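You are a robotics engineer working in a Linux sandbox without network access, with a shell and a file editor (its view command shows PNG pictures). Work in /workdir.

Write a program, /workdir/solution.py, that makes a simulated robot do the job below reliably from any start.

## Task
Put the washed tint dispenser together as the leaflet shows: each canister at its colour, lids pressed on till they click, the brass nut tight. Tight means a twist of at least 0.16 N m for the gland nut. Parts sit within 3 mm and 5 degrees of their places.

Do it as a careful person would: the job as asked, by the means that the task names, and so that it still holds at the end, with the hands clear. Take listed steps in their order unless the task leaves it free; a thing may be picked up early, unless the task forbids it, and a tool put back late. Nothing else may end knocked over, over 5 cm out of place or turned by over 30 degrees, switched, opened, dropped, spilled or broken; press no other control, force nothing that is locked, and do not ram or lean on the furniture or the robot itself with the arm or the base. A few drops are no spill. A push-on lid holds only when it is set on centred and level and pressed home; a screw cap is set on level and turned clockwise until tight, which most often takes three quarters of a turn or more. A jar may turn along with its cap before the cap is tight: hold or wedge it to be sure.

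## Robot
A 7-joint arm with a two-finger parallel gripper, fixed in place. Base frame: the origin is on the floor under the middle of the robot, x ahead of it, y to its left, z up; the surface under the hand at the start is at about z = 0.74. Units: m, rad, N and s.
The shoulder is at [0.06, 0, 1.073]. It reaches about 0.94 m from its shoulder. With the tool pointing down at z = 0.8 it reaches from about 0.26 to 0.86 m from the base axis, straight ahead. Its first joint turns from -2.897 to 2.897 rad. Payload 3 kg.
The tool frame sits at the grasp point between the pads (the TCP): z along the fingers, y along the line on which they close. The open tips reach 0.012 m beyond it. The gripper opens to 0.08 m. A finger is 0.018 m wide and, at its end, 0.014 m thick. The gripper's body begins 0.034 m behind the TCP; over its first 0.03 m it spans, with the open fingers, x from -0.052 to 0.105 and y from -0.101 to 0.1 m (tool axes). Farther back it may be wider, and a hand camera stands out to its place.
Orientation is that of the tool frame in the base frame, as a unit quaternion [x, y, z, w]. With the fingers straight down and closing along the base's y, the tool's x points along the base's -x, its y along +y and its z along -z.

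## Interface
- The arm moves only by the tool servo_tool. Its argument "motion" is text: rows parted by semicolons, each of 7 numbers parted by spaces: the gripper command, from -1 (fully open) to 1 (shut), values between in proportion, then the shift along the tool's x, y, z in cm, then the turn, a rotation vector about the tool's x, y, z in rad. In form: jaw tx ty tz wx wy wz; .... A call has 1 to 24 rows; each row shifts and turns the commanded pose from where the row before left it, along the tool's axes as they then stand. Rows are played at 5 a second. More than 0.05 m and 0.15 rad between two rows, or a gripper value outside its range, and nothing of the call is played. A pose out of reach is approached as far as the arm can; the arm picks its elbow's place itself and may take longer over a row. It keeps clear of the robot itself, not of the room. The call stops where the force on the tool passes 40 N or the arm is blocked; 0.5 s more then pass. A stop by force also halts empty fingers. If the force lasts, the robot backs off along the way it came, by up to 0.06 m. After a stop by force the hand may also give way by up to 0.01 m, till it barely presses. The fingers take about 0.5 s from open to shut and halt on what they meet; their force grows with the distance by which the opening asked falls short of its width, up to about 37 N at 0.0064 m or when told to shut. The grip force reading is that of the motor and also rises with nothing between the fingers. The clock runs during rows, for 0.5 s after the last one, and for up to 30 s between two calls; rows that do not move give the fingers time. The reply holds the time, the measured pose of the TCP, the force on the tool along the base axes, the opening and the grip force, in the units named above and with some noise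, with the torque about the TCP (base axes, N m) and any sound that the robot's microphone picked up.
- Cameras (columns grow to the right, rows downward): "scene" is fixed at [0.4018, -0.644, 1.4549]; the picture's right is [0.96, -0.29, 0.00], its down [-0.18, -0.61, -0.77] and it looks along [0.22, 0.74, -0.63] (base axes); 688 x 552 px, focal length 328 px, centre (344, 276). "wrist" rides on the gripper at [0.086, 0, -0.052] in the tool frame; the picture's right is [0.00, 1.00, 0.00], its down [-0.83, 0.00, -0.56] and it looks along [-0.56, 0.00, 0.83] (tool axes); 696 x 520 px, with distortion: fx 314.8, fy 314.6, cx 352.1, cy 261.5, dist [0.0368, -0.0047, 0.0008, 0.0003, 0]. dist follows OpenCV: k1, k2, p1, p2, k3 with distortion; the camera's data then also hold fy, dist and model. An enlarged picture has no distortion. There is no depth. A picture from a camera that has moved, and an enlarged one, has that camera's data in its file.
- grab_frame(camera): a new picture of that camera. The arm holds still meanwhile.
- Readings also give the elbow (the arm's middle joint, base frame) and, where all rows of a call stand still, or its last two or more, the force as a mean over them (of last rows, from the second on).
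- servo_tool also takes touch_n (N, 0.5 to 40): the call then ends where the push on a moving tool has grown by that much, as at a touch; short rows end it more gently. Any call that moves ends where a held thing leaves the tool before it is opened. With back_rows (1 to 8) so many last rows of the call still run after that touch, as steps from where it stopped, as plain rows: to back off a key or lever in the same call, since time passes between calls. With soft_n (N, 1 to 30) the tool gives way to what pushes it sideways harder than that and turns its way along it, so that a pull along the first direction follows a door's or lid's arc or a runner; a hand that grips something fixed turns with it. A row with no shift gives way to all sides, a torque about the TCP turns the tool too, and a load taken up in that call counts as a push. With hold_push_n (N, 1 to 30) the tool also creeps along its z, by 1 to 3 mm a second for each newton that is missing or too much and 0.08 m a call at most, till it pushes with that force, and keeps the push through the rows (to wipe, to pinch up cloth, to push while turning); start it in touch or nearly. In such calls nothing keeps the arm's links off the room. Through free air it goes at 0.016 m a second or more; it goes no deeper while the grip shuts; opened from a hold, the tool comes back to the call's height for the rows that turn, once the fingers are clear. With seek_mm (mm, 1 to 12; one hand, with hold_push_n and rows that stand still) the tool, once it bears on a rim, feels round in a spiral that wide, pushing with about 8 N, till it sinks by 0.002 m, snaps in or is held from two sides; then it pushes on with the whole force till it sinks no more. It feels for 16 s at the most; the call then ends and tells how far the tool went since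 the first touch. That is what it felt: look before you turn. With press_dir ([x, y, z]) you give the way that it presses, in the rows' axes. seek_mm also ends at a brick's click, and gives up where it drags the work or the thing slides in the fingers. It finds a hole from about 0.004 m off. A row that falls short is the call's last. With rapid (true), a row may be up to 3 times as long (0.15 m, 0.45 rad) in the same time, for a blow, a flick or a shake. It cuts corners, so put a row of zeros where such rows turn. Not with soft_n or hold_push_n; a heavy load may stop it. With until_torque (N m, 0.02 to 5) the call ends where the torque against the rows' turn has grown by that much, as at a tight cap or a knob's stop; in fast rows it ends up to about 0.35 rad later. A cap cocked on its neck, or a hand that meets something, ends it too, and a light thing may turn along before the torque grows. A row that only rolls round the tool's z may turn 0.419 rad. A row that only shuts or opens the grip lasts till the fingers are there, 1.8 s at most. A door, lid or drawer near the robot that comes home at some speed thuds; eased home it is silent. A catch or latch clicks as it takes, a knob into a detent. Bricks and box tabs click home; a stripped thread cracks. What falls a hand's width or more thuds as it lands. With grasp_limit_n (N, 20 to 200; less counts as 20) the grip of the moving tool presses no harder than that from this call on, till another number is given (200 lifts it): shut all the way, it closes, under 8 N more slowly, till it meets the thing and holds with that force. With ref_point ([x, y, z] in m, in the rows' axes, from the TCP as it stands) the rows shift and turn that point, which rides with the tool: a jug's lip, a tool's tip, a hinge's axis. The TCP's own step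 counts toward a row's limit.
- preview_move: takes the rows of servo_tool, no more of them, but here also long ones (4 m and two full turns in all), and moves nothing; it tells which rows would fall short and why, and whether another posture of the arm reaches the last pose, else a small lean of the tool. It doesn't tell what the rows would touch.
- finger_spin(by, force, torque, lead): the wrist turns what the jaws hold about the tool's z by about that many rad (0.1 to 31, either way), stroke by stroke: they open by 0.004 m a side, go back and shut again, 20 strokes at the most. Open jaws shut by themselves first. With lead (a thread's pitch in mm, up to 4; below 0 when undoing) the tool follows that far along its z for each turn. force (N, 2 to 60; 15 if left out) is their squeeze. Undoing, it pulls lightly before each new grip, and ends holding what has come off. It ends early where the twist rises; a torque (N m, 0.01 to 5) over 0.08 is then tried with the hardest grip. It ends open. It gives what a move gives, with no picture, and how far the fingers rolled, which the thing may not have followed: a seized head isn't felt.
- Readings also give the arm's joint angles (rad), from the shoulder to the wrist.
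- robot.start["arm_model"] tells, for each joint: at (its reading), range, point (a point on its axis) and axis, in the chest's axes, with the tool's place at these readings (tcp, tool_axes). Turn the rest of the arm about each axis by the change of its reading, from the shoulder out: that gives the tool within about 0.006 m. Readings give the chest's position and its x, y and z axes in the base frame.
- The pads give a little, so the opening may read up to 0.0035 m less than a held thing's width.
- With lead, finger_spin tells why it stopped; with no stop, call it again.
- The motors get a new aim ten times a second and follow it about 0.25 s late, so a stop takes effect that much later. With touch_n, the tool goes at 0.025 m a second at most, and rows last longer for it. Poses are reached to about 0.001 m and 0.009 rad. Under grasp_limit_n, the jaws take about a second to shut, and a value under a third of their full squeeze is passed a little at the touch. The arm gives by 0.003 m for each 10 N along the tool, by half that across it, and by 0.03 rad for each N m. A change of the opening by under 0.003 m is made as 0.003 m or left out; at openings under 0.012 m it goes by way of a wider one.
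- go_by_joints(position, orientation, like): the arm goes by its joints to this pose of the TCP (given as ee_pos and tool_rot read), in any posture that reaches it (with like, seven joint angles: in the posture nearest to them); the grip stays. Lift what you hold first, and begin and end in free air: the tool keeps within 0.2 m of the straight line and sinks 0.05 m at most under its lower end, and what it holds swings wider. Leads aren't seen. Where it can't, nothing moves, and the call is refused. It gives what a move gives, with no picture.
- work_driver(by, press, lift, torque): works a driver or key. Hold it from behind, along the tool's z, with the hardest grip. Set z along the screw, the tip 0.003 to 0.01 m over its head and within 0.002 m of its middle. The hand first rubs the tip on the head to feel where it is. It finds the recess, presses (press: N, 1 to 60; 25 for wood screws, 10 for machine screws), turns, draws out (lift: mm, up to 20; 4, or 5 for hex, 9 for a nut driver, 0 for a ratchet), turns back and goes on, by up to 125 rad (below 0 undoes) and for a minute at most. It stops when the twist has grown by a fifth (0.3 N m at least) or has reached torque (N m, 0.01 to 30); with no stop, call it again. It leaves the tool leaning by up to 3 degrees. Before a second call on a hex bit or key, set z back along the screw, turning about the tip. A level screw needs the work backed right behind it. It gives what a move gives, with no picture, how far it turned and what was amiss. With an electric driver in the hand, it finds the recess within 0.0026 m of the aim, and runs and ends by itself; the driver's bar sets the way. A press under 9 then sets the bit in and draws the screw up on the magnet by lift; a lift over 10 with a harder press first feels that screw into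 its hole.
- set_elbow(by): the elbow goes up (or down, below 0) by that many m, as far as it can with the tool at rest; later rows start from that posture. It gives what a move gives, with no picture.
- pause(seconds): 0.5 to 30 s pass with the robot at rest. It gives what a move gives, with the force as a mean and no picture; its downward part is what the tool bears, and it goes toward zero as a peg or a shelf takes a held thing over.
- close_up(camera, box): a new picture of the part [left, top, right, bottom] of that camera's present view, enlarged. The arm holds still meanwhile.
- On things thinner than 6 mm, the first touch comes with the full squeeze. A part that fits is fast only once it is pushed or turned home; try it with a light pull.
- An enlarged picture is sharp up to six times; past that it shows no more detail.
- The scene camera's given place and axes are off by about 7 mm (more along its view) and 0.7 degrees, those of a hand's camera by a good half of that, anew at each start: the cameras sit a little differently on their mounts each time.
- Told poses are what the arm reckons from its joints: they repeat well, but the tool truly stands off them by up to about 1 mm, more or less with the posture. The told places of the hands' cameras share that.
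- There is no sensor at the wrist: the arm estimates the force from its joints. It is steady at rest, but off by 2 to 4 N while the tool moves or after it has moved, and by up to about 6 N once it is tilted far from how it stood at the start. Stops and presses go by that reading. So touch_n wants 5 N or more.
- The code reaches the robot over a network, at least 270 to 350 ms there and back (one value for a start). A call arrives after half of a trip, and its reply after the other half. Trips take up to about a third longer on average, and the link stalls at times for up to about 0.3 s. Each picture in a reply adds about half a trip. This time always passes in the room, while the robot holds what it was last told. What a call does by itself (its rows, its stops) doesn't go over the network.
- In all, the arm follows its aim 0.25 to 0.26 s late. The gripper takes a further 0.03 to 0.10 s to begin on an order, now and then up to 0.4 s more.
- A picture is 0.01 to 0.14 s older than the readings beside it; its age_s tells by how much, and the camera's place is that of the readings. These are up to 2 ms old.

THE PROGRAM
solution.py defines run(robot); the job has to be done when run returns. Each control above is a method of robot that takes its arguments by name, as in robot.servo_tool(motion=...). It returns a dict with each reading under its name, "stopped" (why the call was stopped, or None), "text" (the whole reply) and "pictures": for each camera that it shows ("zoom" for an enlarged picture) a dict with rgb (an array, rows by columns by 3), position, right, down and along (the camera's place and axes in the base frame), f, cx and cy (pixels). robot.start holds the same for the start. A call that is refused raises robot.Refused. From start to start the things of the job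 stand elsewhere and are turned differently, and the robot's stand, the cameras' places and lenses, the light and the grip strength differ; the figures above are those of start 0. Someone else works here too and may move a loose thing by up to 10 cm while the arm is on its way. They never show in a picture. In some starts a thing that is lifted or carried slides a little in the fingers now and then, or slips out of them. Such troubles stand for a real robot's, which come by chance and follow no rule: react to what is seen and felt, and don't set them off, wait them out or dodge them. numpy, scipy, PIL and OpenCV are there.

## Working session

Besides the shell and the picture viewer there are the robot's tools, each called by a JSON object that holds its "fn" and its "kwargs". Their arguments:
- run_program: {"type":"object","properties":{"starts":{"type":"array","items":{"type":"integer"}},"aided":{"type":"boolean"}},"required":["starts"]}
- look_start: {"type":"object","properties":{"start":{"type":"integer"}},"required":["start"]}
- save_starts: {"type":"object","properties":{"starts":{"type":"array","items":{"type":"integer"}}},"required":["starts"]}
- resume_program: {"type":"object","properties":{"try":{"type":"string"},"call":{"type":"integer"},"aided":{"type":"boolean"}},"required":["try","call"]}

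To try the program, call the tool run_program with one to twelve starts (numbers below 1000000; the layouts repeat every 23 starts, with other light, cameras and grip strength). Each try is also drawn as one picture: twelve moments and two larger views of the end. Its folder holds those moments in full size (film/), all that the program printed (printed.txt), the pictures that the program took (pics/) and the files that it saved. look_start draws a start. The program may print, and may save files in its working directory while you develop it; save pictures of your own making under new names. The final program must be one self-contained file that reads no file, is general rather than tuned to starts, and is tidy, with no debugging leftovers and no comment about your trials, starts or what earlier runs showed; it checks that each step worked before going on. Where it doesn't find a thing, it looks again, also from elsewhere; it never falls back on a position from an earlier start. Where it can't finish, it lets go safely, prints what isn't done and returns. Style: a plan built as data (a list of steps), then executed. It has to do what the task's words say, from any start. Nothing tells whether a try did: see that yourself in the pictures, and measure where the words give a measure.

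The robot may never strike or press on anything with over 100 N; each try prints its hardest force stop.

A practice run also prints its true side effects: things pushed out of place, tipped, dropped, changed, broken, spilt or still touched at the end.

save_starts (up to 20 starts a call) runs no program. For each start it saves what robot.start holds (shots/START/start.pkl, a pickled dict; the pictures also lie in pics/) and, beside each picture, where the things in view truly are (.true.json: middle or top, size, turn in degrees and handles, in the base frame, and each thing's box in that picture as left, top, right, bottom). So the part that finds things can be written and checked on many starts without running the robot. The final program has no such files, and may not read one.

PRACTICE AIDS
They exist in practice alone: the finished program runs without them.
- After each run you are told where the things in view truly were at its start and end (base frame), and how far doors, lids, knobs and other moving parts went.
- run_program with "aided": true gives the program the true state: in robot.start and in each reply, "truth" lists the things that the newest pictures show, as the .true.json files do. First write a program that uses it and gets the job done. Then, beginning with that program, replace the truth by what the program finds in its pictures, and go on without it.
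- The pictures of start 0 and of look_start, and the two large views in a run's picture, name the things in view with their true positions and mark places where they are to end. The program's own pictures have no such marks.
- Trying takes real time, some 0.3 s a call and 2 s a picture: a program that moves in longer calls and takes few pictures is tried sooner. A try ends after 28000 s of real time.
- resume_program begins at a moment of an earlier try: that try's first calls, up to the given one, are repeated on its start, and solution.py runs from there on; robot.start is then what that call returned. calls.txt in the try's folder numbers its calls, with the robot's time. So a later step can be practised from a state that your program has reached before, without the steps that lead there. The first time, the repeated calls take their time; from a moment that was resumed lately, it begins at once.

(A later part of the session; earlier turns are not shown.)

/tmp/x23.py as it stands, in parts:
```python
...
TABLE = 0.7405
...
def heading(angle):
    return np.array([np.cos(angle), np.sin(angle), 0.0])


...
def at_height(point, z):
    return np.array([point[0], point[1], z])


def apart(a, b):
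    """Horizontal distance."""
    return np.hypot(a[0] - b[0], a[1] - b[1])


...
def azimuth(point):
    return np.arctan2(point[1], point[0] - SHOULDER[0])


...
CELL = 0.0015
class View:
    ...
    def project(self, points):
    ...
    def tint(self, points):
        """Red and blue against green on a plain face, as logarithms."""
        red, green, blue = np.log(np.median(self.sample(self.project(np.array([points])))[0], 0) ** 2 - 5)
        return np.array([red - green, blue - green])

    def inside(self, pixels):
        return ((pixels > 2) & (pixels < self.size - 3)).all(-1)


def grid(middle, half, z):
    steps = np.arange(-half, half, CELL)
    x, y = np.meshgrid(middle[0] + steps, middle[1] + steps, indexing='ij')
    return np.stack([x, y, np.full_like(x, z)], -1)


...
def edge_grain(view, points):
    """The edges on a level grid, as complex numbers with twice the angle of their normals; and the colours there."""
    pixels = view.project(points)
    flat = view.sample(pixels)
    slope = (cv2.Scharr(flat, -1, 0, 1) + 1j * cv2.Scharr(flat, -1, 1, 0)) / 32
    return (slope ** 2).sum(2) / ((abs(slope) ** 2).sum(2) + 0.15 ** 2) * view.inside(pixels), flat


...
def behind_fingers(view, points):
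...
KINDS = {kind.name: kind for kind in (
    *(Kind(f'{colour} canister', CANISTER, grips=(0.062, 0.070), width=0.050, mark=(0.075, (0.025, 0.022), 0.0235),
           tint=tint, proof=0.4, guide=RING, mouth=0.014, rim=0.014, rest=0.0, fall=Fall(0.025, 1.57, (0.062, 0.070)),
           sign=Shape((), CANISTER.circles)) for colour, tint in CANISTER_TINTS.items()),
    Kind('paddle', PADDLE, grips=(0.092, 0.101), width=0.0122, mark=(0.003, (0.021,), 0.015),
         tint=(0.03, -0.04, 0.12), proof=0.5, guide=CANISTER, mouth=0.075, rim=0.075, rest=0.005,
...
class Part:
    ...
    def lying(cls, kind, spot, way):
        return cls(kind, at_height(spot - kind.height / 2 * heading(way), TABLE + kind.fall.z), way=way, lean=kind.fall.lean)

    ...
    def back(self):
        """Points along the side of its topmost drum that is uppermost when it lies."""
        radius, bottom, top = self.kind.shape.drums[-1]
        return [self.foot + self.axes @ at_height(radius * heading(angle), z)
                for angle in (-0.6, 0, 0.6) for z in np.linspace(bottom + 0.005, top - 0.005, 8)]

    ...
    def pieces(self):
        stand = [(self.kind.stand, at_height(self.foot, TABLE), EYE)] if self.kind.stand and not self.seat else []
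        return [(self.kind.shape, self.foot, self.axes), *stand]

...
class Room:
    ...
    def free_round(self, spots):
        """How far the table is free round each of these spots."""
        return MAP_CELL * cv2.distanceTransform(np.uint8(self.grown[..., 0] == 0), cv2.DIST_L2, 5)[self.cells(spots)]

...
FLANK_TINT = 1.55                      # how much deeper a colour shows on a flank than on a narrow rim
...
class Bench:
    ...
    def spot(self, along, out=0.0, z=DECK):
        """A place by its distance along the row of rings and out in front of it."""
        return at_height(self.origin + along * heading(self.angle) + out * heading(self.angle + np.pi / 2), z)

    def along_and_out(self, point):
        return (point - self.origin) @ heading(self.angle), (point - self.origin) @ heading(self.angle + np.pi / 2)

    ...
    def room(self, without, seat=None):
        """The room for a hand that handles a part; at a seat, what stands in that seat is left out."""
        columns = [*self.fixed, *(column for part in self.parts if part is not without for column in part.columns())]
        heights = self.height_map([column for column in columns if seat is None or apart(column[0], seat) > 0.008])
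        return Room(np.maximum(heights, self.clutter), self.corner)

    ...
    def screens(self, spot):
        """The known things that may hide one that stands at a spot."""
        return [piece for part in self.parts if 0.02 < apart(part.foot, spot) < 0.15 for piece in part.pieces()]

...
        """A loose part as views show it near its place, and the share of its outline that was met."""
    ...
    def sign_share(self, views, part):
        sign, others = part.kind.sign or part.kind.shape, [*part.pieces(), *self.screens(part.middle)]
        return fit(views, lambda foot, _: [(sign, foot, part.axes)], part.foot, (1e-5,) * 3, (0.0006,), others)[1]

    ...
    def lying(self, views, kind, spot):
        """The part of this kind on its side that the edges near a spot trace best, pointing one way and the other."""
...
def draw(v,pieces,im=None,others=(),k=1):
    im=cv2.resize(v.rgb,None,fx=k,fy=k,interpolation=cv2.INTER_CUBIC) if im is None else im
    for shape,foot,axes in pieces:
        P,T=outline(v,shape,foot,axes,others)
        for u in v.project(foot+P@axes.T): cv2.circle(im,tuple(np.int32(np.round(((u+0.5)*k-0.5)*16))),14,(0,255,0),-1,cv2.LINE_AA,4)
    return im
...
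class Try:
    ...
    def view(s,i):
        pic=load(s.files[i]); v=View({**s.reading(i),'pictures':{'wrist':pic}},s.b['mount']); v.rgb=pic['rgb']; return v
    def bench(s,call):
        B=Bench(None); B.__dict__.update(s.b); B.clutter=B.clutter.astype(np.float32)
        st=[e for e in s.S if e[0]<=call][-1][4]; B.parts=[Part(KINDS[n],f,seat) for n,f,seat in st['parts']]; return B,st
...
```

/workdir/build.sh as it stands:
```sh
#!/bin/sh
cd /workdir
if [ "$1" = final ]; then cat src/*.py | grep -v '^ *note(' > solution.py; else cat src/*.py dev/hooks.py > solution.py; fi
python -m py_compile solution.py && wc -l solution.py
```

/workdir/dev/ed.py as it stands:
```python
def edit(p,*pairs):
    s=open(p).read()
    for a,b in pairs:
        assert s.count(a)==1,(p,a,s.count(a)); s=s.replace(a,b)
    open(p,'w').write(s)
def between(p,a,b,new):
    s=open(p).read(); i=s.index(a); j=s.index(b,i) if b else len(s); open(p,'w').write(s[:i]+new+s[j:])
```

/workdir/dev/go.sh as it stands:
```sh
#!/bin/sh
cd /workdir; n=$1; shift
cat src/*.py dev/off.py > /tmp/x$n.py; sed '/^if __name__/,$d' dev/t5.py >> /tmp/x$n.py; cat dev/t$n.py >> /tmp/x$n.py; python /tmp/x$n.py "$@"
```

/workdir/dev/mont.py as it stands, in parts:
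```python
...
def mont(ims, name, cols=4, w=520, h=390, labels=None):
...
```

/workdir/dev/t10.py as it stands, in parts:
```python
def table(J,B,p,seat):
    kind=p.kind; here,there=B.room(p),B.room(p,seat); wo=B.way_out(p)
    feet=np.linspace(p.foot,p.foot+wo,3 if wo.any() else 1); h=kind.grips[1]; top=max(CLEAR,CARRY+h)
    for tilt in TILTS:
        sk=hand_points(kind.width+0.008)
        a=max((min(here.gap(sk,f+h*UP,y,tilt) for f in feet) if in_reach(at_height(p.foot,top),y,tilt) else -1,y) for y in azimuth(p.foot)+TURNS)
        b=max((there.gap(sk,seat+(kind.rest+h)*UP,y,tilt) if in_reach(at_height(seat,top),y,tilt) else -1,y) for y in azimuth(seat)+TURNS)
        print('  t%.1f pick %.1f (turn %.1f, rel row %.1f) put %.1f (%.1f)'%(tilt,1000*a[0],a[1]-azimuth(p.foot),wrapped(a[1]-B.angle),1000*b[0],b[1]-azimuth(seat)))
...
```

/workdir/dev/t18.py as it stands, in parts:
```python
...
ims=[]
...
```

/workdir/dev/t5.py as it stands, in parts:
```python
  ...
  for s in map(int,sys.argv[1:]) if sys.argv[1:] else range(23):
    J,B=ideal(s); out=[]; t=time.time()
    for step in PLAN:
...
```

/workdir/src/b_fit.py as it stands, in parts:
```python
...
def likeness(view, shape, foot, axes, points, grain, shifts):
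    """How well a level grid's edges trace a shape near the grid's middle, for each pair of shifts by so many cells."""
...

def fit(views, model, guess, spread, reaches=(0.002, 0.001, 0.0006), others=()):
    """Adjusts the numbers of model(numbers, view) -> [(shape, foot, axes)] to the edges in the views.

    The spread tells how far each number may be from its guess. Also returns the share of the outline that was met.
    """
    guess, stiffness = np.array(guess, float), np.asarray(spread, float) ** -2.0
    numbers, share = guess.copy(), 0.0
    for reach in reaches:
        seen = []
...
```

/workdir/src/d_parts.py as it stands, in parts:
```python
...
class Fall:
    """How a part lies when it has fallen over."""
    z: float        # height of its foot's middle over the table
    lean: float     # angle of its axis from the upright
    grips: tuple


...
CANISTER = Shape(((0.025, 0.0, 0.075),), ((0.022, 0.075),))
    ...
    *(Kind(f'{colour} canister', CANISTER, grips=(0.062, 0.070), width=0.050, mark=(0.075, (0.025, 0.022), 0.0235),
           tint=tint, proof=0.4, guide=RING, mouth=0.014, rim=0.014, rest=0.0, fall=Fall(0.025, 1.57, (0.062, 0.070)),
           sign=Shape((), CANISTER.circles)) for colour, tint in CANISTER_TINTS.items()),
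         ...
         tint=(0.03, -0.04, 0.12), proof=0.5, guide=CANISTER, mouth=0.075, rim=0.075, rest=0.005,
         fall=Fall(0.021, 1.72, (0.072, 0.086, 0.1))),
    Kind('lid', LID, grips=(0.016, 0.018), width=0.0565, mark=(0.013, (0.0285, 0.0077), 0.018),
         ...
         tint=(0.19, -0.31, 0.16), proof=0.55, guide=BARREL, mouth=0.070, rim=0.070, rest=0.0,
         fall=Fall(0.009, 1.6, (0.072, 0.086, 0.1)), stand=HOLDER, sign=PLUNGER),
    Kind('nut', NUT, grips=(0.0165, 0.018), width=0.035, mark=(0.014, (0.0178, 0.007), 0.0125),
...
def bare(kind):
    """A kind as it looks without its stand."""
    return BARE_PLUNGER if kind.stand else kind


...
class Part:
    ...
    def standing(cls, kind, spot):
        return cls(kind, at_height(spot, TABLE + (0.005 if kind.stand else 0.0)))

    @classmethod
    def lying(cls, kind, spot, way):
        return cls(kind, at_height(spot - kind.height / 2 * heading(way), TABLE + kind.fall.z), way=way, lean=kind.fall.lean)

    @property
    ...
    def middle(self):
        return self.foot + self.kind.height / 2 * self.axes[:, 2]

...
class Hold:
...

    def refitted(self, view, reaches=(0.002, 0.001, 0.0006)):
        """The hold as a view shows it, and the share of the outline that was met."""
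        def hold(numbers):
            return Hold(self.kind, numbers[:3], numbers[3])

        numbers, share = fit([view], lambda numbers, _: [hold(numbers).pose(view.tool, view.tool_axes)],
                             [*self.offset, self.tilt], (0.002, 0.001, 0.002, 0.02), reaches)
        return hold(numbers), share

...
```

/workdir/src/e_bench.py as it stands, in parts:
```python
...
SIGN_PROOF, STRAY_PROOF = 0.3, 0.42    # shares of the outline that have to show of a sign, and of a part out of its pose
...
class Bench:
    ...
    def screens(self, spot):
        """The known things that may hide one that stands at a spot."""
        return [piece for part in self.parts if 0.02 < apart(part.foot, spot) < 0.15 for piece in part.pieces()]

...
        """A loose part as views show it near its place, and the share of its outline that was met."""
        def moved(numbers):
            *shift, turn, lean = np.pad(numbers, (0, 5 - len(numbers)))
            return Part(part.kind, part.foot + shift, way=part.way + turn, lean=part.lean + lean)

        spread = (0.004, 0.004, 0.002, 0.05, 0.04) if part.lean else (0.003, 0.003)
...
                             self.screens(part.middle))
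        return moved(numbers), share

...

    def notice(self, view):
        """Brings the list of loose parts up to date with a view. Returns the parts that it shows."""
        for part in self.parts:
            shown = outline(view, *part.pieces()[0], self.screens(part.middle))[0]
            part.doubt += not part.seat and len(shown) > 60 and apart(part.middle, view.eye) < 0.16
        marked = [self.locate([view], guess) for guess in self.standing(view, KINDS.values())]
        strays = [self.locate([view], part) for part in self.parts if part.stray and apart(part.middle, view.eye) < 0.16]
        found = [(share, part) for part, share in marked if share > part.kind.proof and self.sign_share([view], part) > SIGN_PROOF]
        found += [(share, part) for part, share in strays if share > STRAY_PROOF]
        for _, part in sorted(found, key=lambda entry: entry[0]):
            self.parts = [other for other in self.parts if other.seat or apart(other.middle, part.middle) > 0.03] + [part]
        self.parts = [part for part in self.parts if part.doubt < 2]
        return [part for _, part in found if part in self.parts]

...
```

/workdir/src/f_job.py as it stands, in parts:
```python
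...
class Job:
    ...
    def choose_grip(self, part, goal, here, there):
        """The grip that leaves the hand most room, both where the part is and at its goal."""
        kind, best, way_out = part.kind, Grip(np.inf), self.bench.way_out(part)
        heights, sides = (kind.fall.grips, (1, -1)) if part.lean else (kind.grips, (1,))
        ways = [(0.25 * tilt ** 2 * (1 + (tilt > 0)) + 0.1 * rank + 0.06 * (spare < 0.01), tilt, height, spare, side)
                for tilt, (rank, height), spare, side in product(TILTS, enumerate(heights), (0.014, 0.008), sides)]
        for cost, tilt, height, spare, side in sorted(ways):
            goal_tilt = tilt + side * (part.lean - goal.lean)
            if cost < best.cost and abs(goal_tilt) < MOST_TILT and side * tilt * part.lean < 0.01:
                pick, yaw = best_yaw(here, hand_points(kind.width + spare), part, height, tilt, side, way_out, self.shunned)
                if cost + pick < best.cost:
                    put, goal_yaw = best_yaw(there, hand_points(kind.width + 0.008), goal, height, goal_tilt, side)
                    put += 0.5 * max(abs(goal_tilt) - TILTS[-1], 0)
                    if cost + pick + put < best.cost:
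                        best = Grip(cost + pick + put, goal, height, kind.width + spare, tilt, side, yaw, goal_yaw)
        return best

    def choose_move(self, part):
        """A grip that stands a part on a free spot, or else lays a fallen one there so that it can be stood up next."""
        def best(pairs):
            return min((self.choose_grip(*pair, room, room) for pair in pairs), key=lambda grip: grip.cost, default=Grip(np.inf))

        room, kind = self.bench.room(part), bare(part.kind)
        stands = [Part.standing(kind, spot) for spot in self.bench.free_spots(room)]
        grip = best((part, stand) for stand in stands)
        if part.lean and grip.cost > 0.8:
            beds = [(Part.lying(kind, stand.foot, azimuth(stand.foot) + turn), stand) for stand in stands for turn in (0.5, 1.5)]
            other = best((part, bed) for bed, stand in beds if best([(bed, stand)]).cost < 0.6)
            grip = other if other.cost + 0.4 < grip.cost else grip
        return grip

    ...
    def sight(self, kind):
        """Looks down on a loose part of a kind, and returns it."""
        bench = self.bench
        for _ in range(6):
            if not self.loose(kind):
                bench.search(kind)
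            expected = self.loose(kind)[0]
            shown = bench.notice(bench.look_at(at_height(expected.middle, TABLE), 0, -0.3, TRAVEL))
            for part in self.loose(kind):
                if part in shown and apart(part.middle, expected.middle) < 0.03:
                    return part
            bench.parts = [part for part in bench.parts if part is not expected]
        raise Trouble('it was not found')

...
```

```bash
cd /workdir; for s in 1 10; do echo == $s; grep -E "=====|DROP|TROUBLE|move|set down|GAVE|stray|HEARD" runs/034_start$s/log.txt | awk '!/stray/ || $(NF-3)>0.4' | cut -c1-170 | uniq | head -70; done
```

```text
== 1
73 ===== red canister red
94 HEARD thud
94 DROP [618.3 8.2 976.8]
94 TROUBLE dropped [618.3 8.2 976.8]
101 ===== red canister red
159 stray [588.5 138.0 764.6] 1.595 1.571 0.703 1.000 [885.1 -143.9]
159 stray [588.5 138.0 764.6] 4.733 1.566 0.684 0.771 [885.7 -146.2]
165 move red canister [588.5 138.1 764.3] 1.594 1.565 0.0178
187 set down [565.4 86.8 765.5] 0.670 1.570 [1.0 -0.1 -0.3] [0.5, -0.7, 1.2] [0.325, 0.541, -0.113, 2.238, 0.157, 0.37, -0.592]
193 move red canister [566.7 84.6 765.6] 0.637 1.588 0.202
217 set down [365.2 -263.1 778.0] 0.0000 0.0000 [0.3 0.1 2.3] [1.3, 3.5, -1.5] [-0.942, 0.312, -0.051, 2.585, 1.503, 0.942, -2.836]
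265 ===== yellow canister yellow
283 HEARD thud
283 DROP [728.5 64.2 977.4]
283 TROUBLE dropped [728.5 64.2 977.4]
290 ===== yellow canister yellow
332 ===== blue canister blue
350 HEARD thud
350 DROP [601.2 -96.2 978.2]
350 TROUBLE dropped [601.2 -96.2 978.2]
357 ===== blue canister blue
415 stray [495.2 -123.4 764.4] 0.385 1.568 0.558 0.724 [-244.7 495.8]
415 stray [495.4 -123.3 764.4] 3.527 1.570 0.585 0.844 [-243.3 494.3]
421 move blue canister [496.4 -124.1 761.0] 3.532 1.593 0.699
445 set down [315.2 -263.1 778.0] 0.0000 0.0000 [-0.6 -0.8 2.6] [-0.6, 0.9, -1.4] [-0.895, 0.571, 0.251, 2.133, -0.417, 1.478, -0.061]
485 ===== paddle red
504 HEARD thud
504 DROP [644.0 -205.3 1006.5]
504 TROUBLE dropped [644.0 -205.3 1006.5]
511 ===== paddle red
554 ===== paddle yellow
572 HEARD thud
572 DROP [690.6 -285.0 1007.0]
572 TROUBLE dropped [690.6 -285.0 1007.0]
579 ===== paddle yellow
642 stray [638.1 -135.2 753.8] 1.495 1.727 0.604 0.603 [18.5 -24.8]
648 move paddle [638.8 -135.9 752.1] 1.490 1.746 inf
648 move nut [601.6 -149.9 747.5] 0.0000 0.0000 0.144
670 set down [315.2 -263.1 747.5] 0.0000 0.0000 [-0.4 -0.7 -0.6] [-0.6, 2.9, 3.2] [-0.785, 0.335, -0.007, 2.772, 0.042, 0.031, -0.557]
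676 move paddle [638.9 -136.0 751.2] 1.480 1.758 inf
676 TROUBLE there is no room to take it [595.8 -125.9 1029.3]
682 ===== paddle yellow
685 move paddle [638.6 -136.1 752.0] 1.477 1.756 inf
685 TROUBLE there is no room to take it [595.7 -126.9 1030.3]
691 ===== paddle yellow
694 move paddle [638.5 -136.3 752.4] 1.476 1.759 inf
694 TROUBLE there is no room to take it [595.3 -125.9 1030.7]
694 GAVE UP paddle (yellow seat)
697 ===== paddle blue
700 move paddle [638.4 -136.3 752.2] 1.476 1.757 inf
700 TROUBLE there is no room to take it [595.3 -125.9 1030.6]
706 ===== paddle blue
709 move paddle [638.6 -135.9 752.1] 1.474 1.756 inf
709 TROUBLE there is no room to take it [595.4 -126.8 1030.3]
715 ===== paddle blue
718 move paddle [638.2 -136.1 752.9] 1.468 1.753 inf
718 TROUBLE there is no room to take it [595.2 -125.5 1030.8]
724 ===== paddle blue
727 move paddle [637.6 -136.5 753.6] 1.450 1.779 inf
727 TROUBLE there is no room to take it [594.7 -125.9 1030.5]
727 GAVE UP paddle (blue seat)
730 ===== plunger barrel
749 HEARD thud
749 DROP [714.7 -302.0 1010.5]
749 TROUBLE dropped [714.7 -302.0 1010.5]
756 ===== plunger barrel
811 TROUBLE it was not found [745.4 266.6 1070.1]
819 ===== plunger barrel
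879 stray [714.3 -321.9 796.5] 0.0000 0.0000 0.586 0.577 [120.5 -178.7]
== 10
73 ===== red canister red
94 HEARD thud
94 DROP [328.8 533.2 976.7]
94 TROUBLE dropped [328.8 533.2 976.7]
101 ===== red canister red
155 stray [458.4 678.0 765.5] 0.889 1.585 0.443 0.746 [132.3 -258.4]
155 stray [232.7 522.5 765.1] 0.0570 1.595 0.526 0.456 [819.7 -56.9]
155 stray [232.8 522.5 765.3] 3.198 1.547 0.580 0.844 [819.6 -56.1]
160 move red canister [233.0 523.2 763.7] 3.192 1.577 0.233
183 set down [126.3 390.5 778.0] 0.0000 0.0000 [0.7 0.6 -0.5] [-0.6, -1.3, 6.8] [1.157, 0.26, 0.052, 2.618, 1.48, 0.74, -2.754]
223 ===== yellow canister yellow
241 HEARD thud
241 DROP [449.0 649.0 975.0]
241 TROUBLE dropped [449.0 649.0 975.0]
248 ===== yellow canister yellow
303 TROUBLE it was not found [302.3 817.1 1070.1]
311 ===== yellow canister yellow
369 TROUBLE it was not found [302.8 817.9 1070.0]
377 ===== yellow canister yellow
433 TROUBLE it was not found [303.1 817.6 1069.9]
433 GAVE UP yellow canister (yellow seat)
436 ===== blue canister blue
450 TROUBLE it is no longer where it was [384.7 590.9 840.1]
456 ===== blue canister blue
477 HEARD thud
477 DROP [451.4 636.8 977.3]
477 TROUBLE dropped [451.4 636.8 977.3]
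484 ===== blue canister blue
526 ===== paddle red
544 HEARD thud
544 DROP [564.4 335.5 1006.9]
544 TROUBLE dropped [564.4 335.5 1006.9]
551 ===== paddle red
587 ===== paddle yellow
606 HEARD thud
606 DROP [682.1 325.3 1007.3]
606 TROUBLE dropped [682.1 325.3 1007.3]
613 ===== paddle yellow
668 stray [788.9 343.6 754.0] 1.027 1.706 0.521 0.518 [23.8 -28.2]
668 stray [788.9 343.6 754.0] 1.025 1.704 0.525 0.526 [23.6 -29.2]
668 stray [657.5 263.2 754.7] 6.001 1.711 0.562 0.565 [15.8 -17.8]
674 move paddle [657.6 263.8 752.8] 6.004 1.723 0.262
698 set down [409.1 178.3 794.5] 0.0000 0.0000 [0.2 -0.9 1.3] [-1.2, -0.4, 0.6] [0.119, 0.298, -0.002, 2.613, 1.463, 1.014, -2.873]
753 TROUBLE it does not sit at its place [579.6 473.3 959.1]
781 TROUBLE it does not sit at its place [579.2 473.7 959.9]
810 TROUBLE it does not sit at its place [578.7 473.3 959.4]
810 GAVE UP paddle (yellow seat)
813 ===== paddle blue
869 stray [788.8 343.7 754.2] 1.029 1.705 0.508 0.509 [22.0 -24.4]
869 stray [788.8 343.8 754.2] 1.028 1.704 0.501 0.504 [22.0 -24.8]
931 stray [789.0 343.6 753.8] 1.027 1.707 0.485 0.483 [23.5 -26.6]
931 stray [789.0 343.6 753.9] 1.025 1.706 0.487 0.487 [22.7 -26.6]
992 stray [788.9 343.7 754.3] 1.025 1.705 0.504 0.503 [24.6 -30.8]
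992 stray [788.9 343.7 754.3] 1.025 1.705 0.508 0.508 [23.8 -30.8]
1054 stray [789.1 343.4 753.6] 1.023 1.709 0.500 0.496 [21.3 -29.6]
1054 stray [789.1 343.4 753.7] 1.023 1.709 0.488 0.493 [21.3 -30.2]
1115 stray [788.9 343.7 754.3] 1.028 1.704 0.476 0.479 [21.6 -27.9]
1115 stray [788.9 343.7 754.3] 1.026 1.703 0.483 0.487 [21.5 -28.1]
1177 stray [789.0 343.5 753.6] 1.028 1.708 0.517 0.517 [20.6 -28.8]
1177 stray [789.0 343.5 753.6] 1.027 1.707 0.519 0.512 [20.5 -28.9]
1183 TROUBLE it was not found [690.7 297.6 1029.9]
1189 ===== paddle blue
1244 stray [788.9 343.6 754.0] 1.027 1.707 0.500 0.502 [26.4 -27.0]
1244 stray [788.8 343.6 754.0] 1.026 1.706 0.499 0.496 [26.5 -27.0]
1306 stray [788.8 343.5 753.9] 1.028 1.708 0.493 0.490 [21.7 -29.0]
1306 stray [788.8 343.5 753.9] 1.025 1.707 0.493 0.493 [21.6 -29.4]
1367 stray [789.1 343.6 754.0] 1.025 1.705 0.518 0.506 [20.2 -27.2]
1367 stray [789.1 343.6 754.1] 1.023 1.704 0.507 0.505 [20.2 -27.8]
1429 stray [789.1 343.6 753.7] 1.025 1.706 0.523 0.518 [23.1 -30.6]
1429 stray [789.1 343.7 753.8] 1.024 1.705 0.516 0.515 [22.9 -30.2]
```

View /workdir/runs/034_start1/film.png

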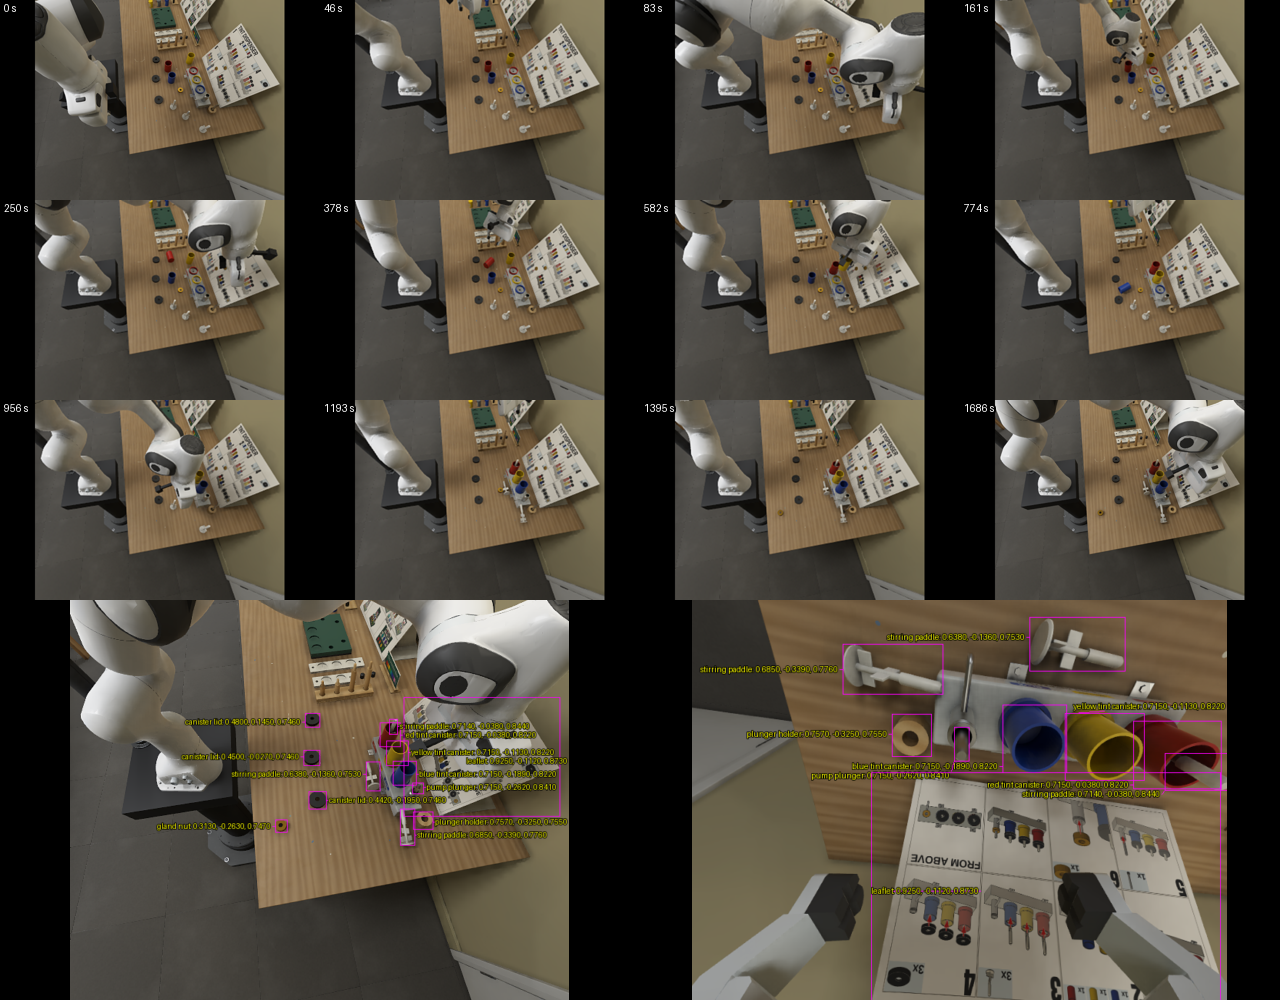

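```bash
cd /workdir && cat > dev/t25.py <<'E'
T=Try('034_start10'); ims=[]
B,_=T.bench(303); V=[T.view(i) for i in T.frames if 248<i<303]; c=np.array([0.481,0.66,0.765]); print(B.along_and_out(c),B.room(None).free_round(c[None]))
def facing(V,spot): return sorted((v for v in V if v.inside(v.project(spot)) and not behind_fingers(v,spot[None])[0]),key=lambda v:apart(v.eye,spot))[:5]
W=facing(V,c)
def crop(v,c):
    u=v.project(c).astype(int).clip([90,70],[606,450]); return v.rgb[u[1]-70:u[1]+70,u[0]-90:u[0]+90]
ims+=[crop(v,c) for v in W[:4]]
for g in B.lying(W,KINDS['yellow canister'],at_height(c,TABLE)):
    p,sh=B.locate(W,g,(0.004,0.002,0.001,0.0006)); print(p.middle,p.way,sh,B.sign_share(W,p),(np.median([v.tint(p.back()) for v in W],0)-B.grey)/FLANK_TINT)
c=np.array([0.7889,0.3437,0.754]); B,_=T.bench(869)
for i in [i for i in T.frames if 868<i<876]:
    v=T.view(i); g=Part.lying(KINDS['paddle'],c,1.028); p,sh=B.locate([v],g); print(i,sh,p.middle,apart(c,v.eye)); ims.append(draw(v,p.pieces(),others=B.screens(c)))
mont(ims,'/tmp/m.png',cols=4,w=400,h=300)
E
dev/go.sh 25; grep -E "locate|gripped|watch" runs/034_start1/log.txt | sed -n 5,14p;  grep -E "locate|gripped|watch" runs/034_start10/log.txt | awk '$1>674 && $1<700'
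```

```text
(np.float64(0.13978919272356685), np.float64(-0.041430940198496885)) [0.0324]
[0.4907 0.6606 0.7664] 3.3398805478320543 0.342688 0.46477428 [ 0.1135 -0.9786]
[0.4908 0.6605 0.7674] 0.20129257208992757 0.30089733 0.17010199 [ 0.1135 -1.0141]
874 0.55876964 [0.7892 0.344  0.7529] 0.17529928271545753
170 locate 0.750 [-0.3 0.5 -0.3] -0.0047 1.549
175 locate 0.803 [0.4 0.1 0.7] 0.0060 1.552
178 gripped 0.0482 <1.0 -0.3 -62.1 t1.554>
181 watch 0.0482 <0.9 0.3 -61.5 t1.565> 0.686 <0.9 0.3 -61.5 t1.565>
197 locate 0.364 [0.2 0.6 0.4] -0.0133 1.548
202 locate 0.432 [1.3 -1.2 -0.1] 0.0152 1.553
205 gripped 0.0492 <-0.9 -0.1 -61.8 t0.955>
208 watch 0.0492 <-0.0 0.9 -62.6 t0.933> 0.684 <-0.0 0.9 -62.6 t0.933>
229 locate 0.920 [0.1 -0.0 0.0] 0.0000 0.0000
233 locate 0.898 [0.2 -0.1 0.0] 0.0000 0.0000
678 locate 0.660 [-0.6 0.3 1.0] -0.0008 1.748
683 locate 0.616 [0.2 0.2 -1.4] -0.0019 1.712
686 gripped 0.0112 <6.5 0.5 -71.2 t1.009>
689 watch 0.0112 <7.1 0.6 -71.2 t1.008> 0.660 <7.1 0.6 -71.2 t1.008>
```

View /tmp/m.png

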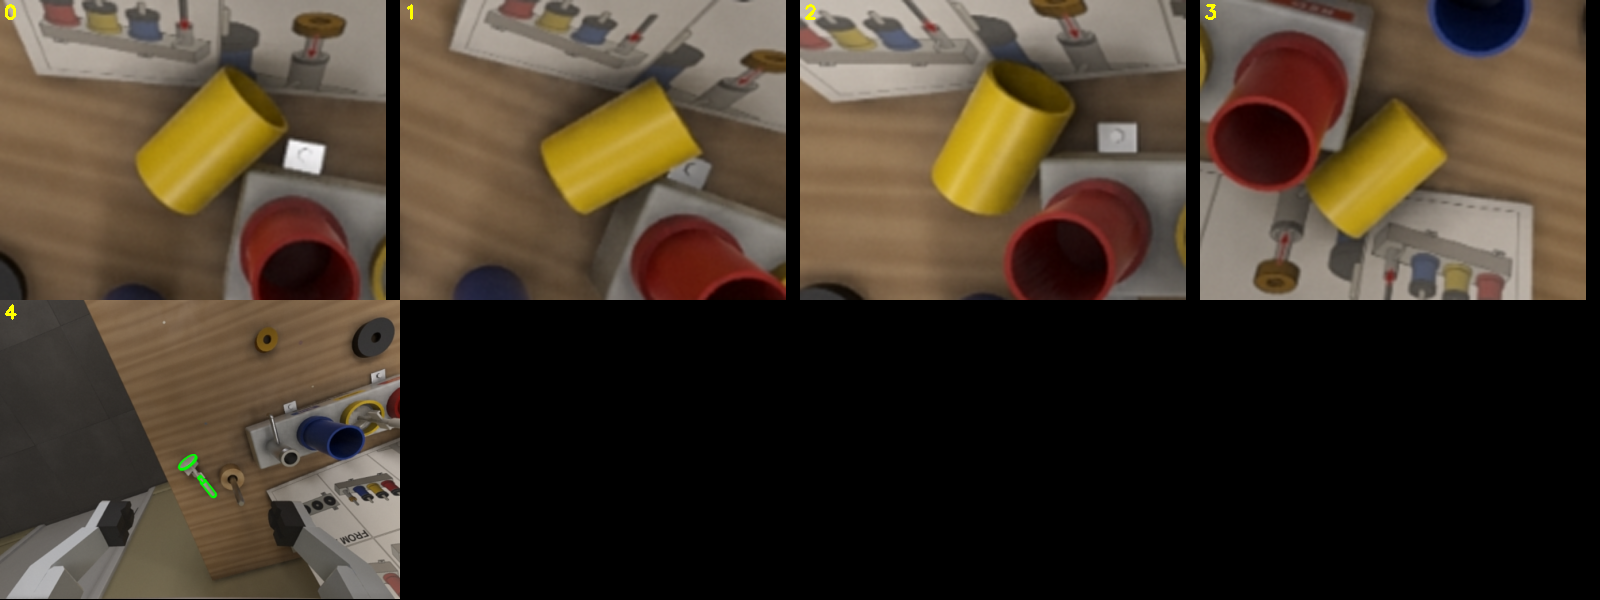

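```bash
cd /workdir && cat > dev/t25.py <<'E'
T=Try('034_start10'); ims=[]
B,_=T.bench(303); V=[T.view(i) for i in T.frames if 248<i<303]; c=np.array([0.481,0.66,0.765])
def facing(V,spot): return sorted((v for v in V if v.inside(v.project(spot)) and not behind_fingers(v,spot[None])[0]),key=lambda v:apart(v.eye,spot))[:5]
W=facing(V,c)
def crop(v,c,p):
    u=v.project(c).astype(int).clip([90,70],[606,450])*3; return draw(v,p.pieces(),others=B.screens(c),k=3)[u[1]-210:u[1]+210,u[0]-270:u[0]+270]
g=B.lying(W,KINDS['yellow canister'],at_height(c,TABLE))[0]; p,sh=B.locate(W,g,(0.004,0.002,0.001,0.0006)); print(p.lean,[round(B.locate([v],p)[1],2) for v in W],[B.locate([v],p,(0.004,0.002,0.001))[0].middle for v in W])
ims+=[crop(v,c,p) for v in W[:4]]
T=Try('034_start1'); B,_=T.bench(196)
for i in (196,201):
    v=T.view(i); p,sh=B.locate([v],Part.lying(KINDS['red canister'],np.array([0.5667,0.0846,0]),0.637)); print(sh); ims.append(draw(v,p.pieces()))
mont(ims,'/tmp/m.png',cols=3,w=520,h=400)
E
dev/go.sh 25
```

```text
1.6617489723229997 [np.float32(0.6), np.float32(0.41), np.float32(0.53), np.float32(0.49), np.float32(0.39)] [array([0.4921, 0.6594, 0.7642]), array([0.4912, 0.6582, 0.7665]), array([0.4915, 0.6612, 0.7666]), array([0.49  , 0.6614, 0.7672]), array([0.4909, 0.6604, 0.7667])]
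0.90909094
0.96629214
```

View /tmp/m.png

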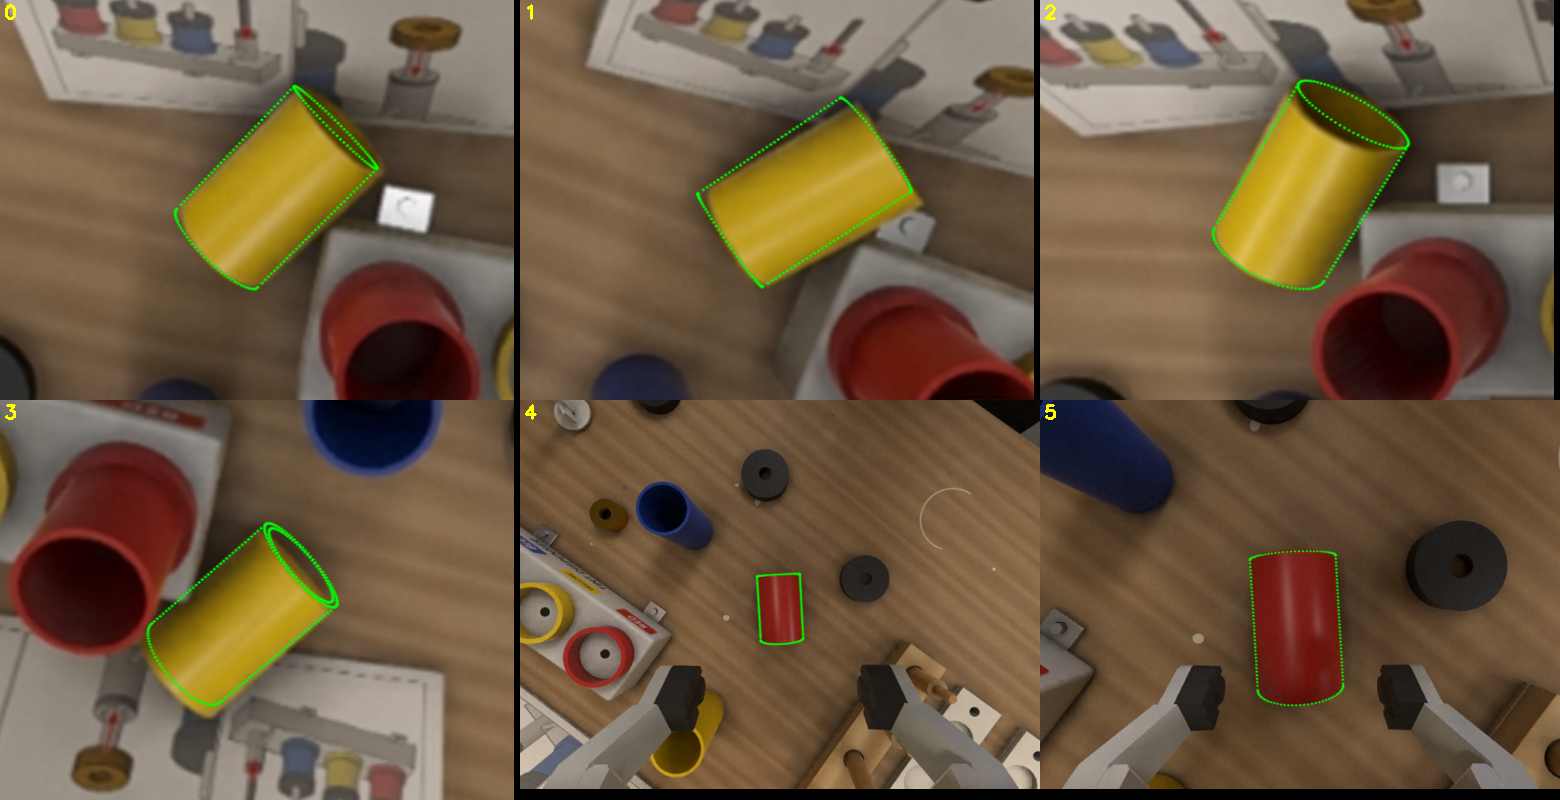

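```bash
cd /workdir && python - <<'E'
from dev.ed import *
edit('src/d_parts.py',
('''    z: float        # height of its foot's middle over the table
    lean: float     # angle of its axis from the upright
    grips: tuple
''','''    leans: tuple    # angles of its axis from the upright: flat on the table, then propped on something
    grips: tuple
'''),
("Fall(0.025, 1.57, (0.062, 0.070))","Fall((1.57, 1.3, 1.85), (0.062, 0.070))"),
("Fall(0.021, 1.72, (0.072, 0.086, 0.1))","Fall((1.72, 1.48, 1.25), (0.072, 0.086, 0.1))"),
("Fall(0.009, 1.6, (0.072, 0.086, 0.1))","Fall((1.6, 1.35, 1.1), (0.072, 0.086, 0.1))"),
('''    def lying(cls, kind, spot, way):
        return cls(kind, at_height(spot - kind.height / 2 * heading(way), TABLE + kind.fall.z), way=way, lean=kind.fall.lean)
''','''    def lying(cls, kind, spot, way, lean):
        """With its middle over a spot, and its lowest point on the table."""
        z = max(radius * np.sin(lean) - end * np.cos(lean) for radius, *ends in kind.shape.drums for end in ends)
        return cls(kind, at_height(spot - kind.height / 2 * np.sin(lean) * heading(way), TABLE + z), way=way, lean=lean)
'''))
edit('src/e_bench.py',
("if 0.02 < apart(part.foot, spot) < 0.15 for piece","if 0.02 < apart(part.middle, spot) < 0.15 for piece"),
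("def locate(self, views, part, reaches=(0.002, 0.001, 0.0006)):","def locate(self, views, part):"),
('''        spread = (0.004, 0.004, 0.002, 0.05, 0.04) if part.lean else (0.003, 0.003)
        numbers, share = fit(views, lambda numbers, _: moved(numbers).pieces(), np.zeros(len(spread)), spread, reaches,
                             self.screens(part.middle))
''','''        spread = (0.004, 0.004, 0.002, 0.05, 0.04) if part.lean else (0.003, 0.003)
        numbers, share = fit(views, lambda numbers, _: moved(numbers).pieces(), np.zeros(len(spread)), spread,
                             (0.004,) * 2 * part.stray + REACHES, self.screens(part.middle))
'''),
("for part in self.parts if part.stray and apart(part.middle, view.eye) < 0.16]","for part in self.parts if part.stray]"))
between('src/e_bench.py','    def lying(','    def notice(','''    def lying(self, views, kind, spot, lean):
        """The part of this kind and lean that the edges near a spot trace best, pointing one way and the other."""
        points, shifts, guesses = grid(spot, 0.15, Part.lying(kind, spot, 0, lean).middle[2]), np.arange(-34, 35, 2), []
        grains = [gaussian_filter(edge_grain(view, points)[0], 0.8) for view in views]
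        for way in np.radians(np.arange(0, 360, 5)):
            piece = Part.lying(kind, spot, way, lean).pieces()[0]
            score = sum(likeness(view, *piece, points, grain, shifts) for view, grain in zip(views, grains)) / len(views)
            shift = CELL * np.array([*shifts[list(np.unravel_index(score.argmax(), score.shape))], 0])
            guesses.append((score.max(), Part.lying(kind, spot + shift, way, lean)))
        guesses = [part for score, part in sorted(guesses, key=lambda guess: -guess[0]) if score > 0.24]
        return guesses[:1] + [part for part in guesses if np.cos(part.way - guesses[0].way) < -0.95][:1]

    def stray(self, views, kind):
        """The likeliest part of this kind that has fallen over or stands without its stand, or None."""
        def facing(spot):
            clear = (view for view in views if view.inside(view.project(spot)) and not behind_fingers(view, spot[None])[0])
            return sorted(clear, key=lambda view: apart(view.eye, spot))[:5]

        def rated(guesses):
            for guess in guesses:
                near = facing(guess.middle)
                if len(near) > 1 and room.free_round(guess.middle[None])[0] > 0:
                    part, share = self.locate(near, guess)
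                    tint = (np.median([view.tint(part.back()) for view in near], 0) - self.grey) / FLANK_TINT
                    note('stray', part.middle, part.way, part.lean, share, self.sign_share(near, part), tint)
                    if share > STRAY_PROOF and apart(tint, part.kind.tint) < part.kind.tint[2]:
                        yield share + self.sign_share(near, part), part

        room = self.room(None)
        spots = [self.spot(along, out, TABLE) for along in np.arange(-0.35, 0.36, 0.1) for out in np.arange(-0.15, 0.46, 0.1)]
        found = list(rated(part for view in views if kind.stand for part in self.standing(view, [bare(kind)])))
        for lean in kind.fall.leans:
            if not any(score > 1.1 + 0.4 * (kind.shape is CANISTER) for score, _ in found):
                found += rated(part for spot in spots if facing(spot) for part in self.lying(facing(spot), bare(kind), spot, lean))
        return max(found, key=lambda entry: entry[0], default=(0, None))[1]

''')
edit('src/b_fit.py',("def fit(views, model, guess, spread, reaches=(0.002, 0.001, 0.0006), others=()):","REACHES = (0.002, 0.001, 0.0006)\n\n\ndef fit(views, model, guess, spread, reaches=REACHES, others=()):"))
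edit('src/d_parts.py',("def refitted(self, view, reaches=(0.002, 0.001, 0.0006)):","def refitted(self, view):"),("(0.002, 0.001, 0.002, 0.02), reaches)","(0.002, 0.001, 0.002, 0.02))"))
edit('src/f_job.py',("and side * tilt * part.lean < 0.01:","and abs(tilt + side * part.lean) < 1.8:"),
("beds = [(Part.lying(kind, stand.foot, azimuth(stand.foot) + turn), stand) for stand in stands for turn in (0.5, 1.5)]",
 "beds = [(Part.lying(kind, stand.foot, azimuth(stand.foot) + turn, kind.fall.leans[0]), stand)\n                    for stand in stands for turn in (0.5, 1.5)]"),
("""        bench = self.bench
        for _ in range(6):""","""        bench = self.bench
        for _ in range(4):"""))
E
cat > dev/t24.py <<'E'
def note(*a):
    if a[0]=='stray' and a[4]>0.40: print('     ',a[1].round(3),'%.2f %.2f share %.2f sign %.2f'%a[2:6],a[6].round(2))
for run,name,call in [a.split(':') for a in sys.argv[1:]]:
    T=Try(run); B,_=T.bench(int(call)); V=[T.view(i) for i in T.frames if i<int(call)][-17:]; t=time.time()
    p=B.stray(V,KINDS[name.replace('_',' ')]); print(run,name,'%.0fs'%(time.time()-t),p and (p.middle.round(3),round(p.way,2),round(p.lean,2)),flush=True)
E
cp dev/t24.py dev/t26.py; (dev/go.sh 24 034_start10:yellow_canister:303 033_start3:paddle:9999 > /tmp/o1 2>&1 &  sed -i 's/t=time.time()$/t=time.time(); B.fixed.append((np.array([0.638,-0.136,0]),0.05,0.8))/' dev/t26.py; dev/go.sh 26 034_start1:paddle:642 > /tmp/o2 2>&1; wait); cat /tmp/o1 /tmp/o2
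```

```text
      [0.493 0.66  0.773] 0.17 1.32 share 0.65 sign 0.67 [ 0.11 -1.04]
      [0.493 0.66  0.773] 3.31 1.83 share 0.70 sign 0.67 [ 0.11 -1.05]
034_start10 yellow_canister 329s (array([0.493, 0.66 , 0.773]), np.float64(3.31), np.float64(1.83))
      [0.891 0.422 0.755] 0.07 1.74 share 0.55 sign 0.56 [ 0.03 -0.03]
033_start3 paddle 63s (array([0.891, 0.422, 0.755]), np.float64(0.07), np.float64(1.74))
      [ 0.688 -0.339  0.77 ] 1.48 1.38 share 0.42 sign 0.42 [ 0.02 -0.02]
      [ 0.885 -0.037  0.764] 6.23 1.48 share 0.47 sign 0.46 [ 0.03 -0.03]
      [ 0.685 -0.339  0.777] 1.54 1.24 share 0.50 sign 0.50 [ 0.02 -0.02]
034_start1 paddle 361s (array([ 0.685, -0.339,  0.777]), np.float64(1.54), np.float64(1.24))
```

```bash
cd /workdir && ./build.sh && cat > dev/sum.sh <<'E'
#!/bin/sh
cd /workdir; for d in runs/$1_*; do echo "== $d"; grep -E "TROUBLE|REMEDY|move|set down|GAVE|thud" $d/log.txt | cut -c1-150 | head -${2:-12}; done
E
chmod +x dev/sum.sh
```

```text
1416 solution.py
```

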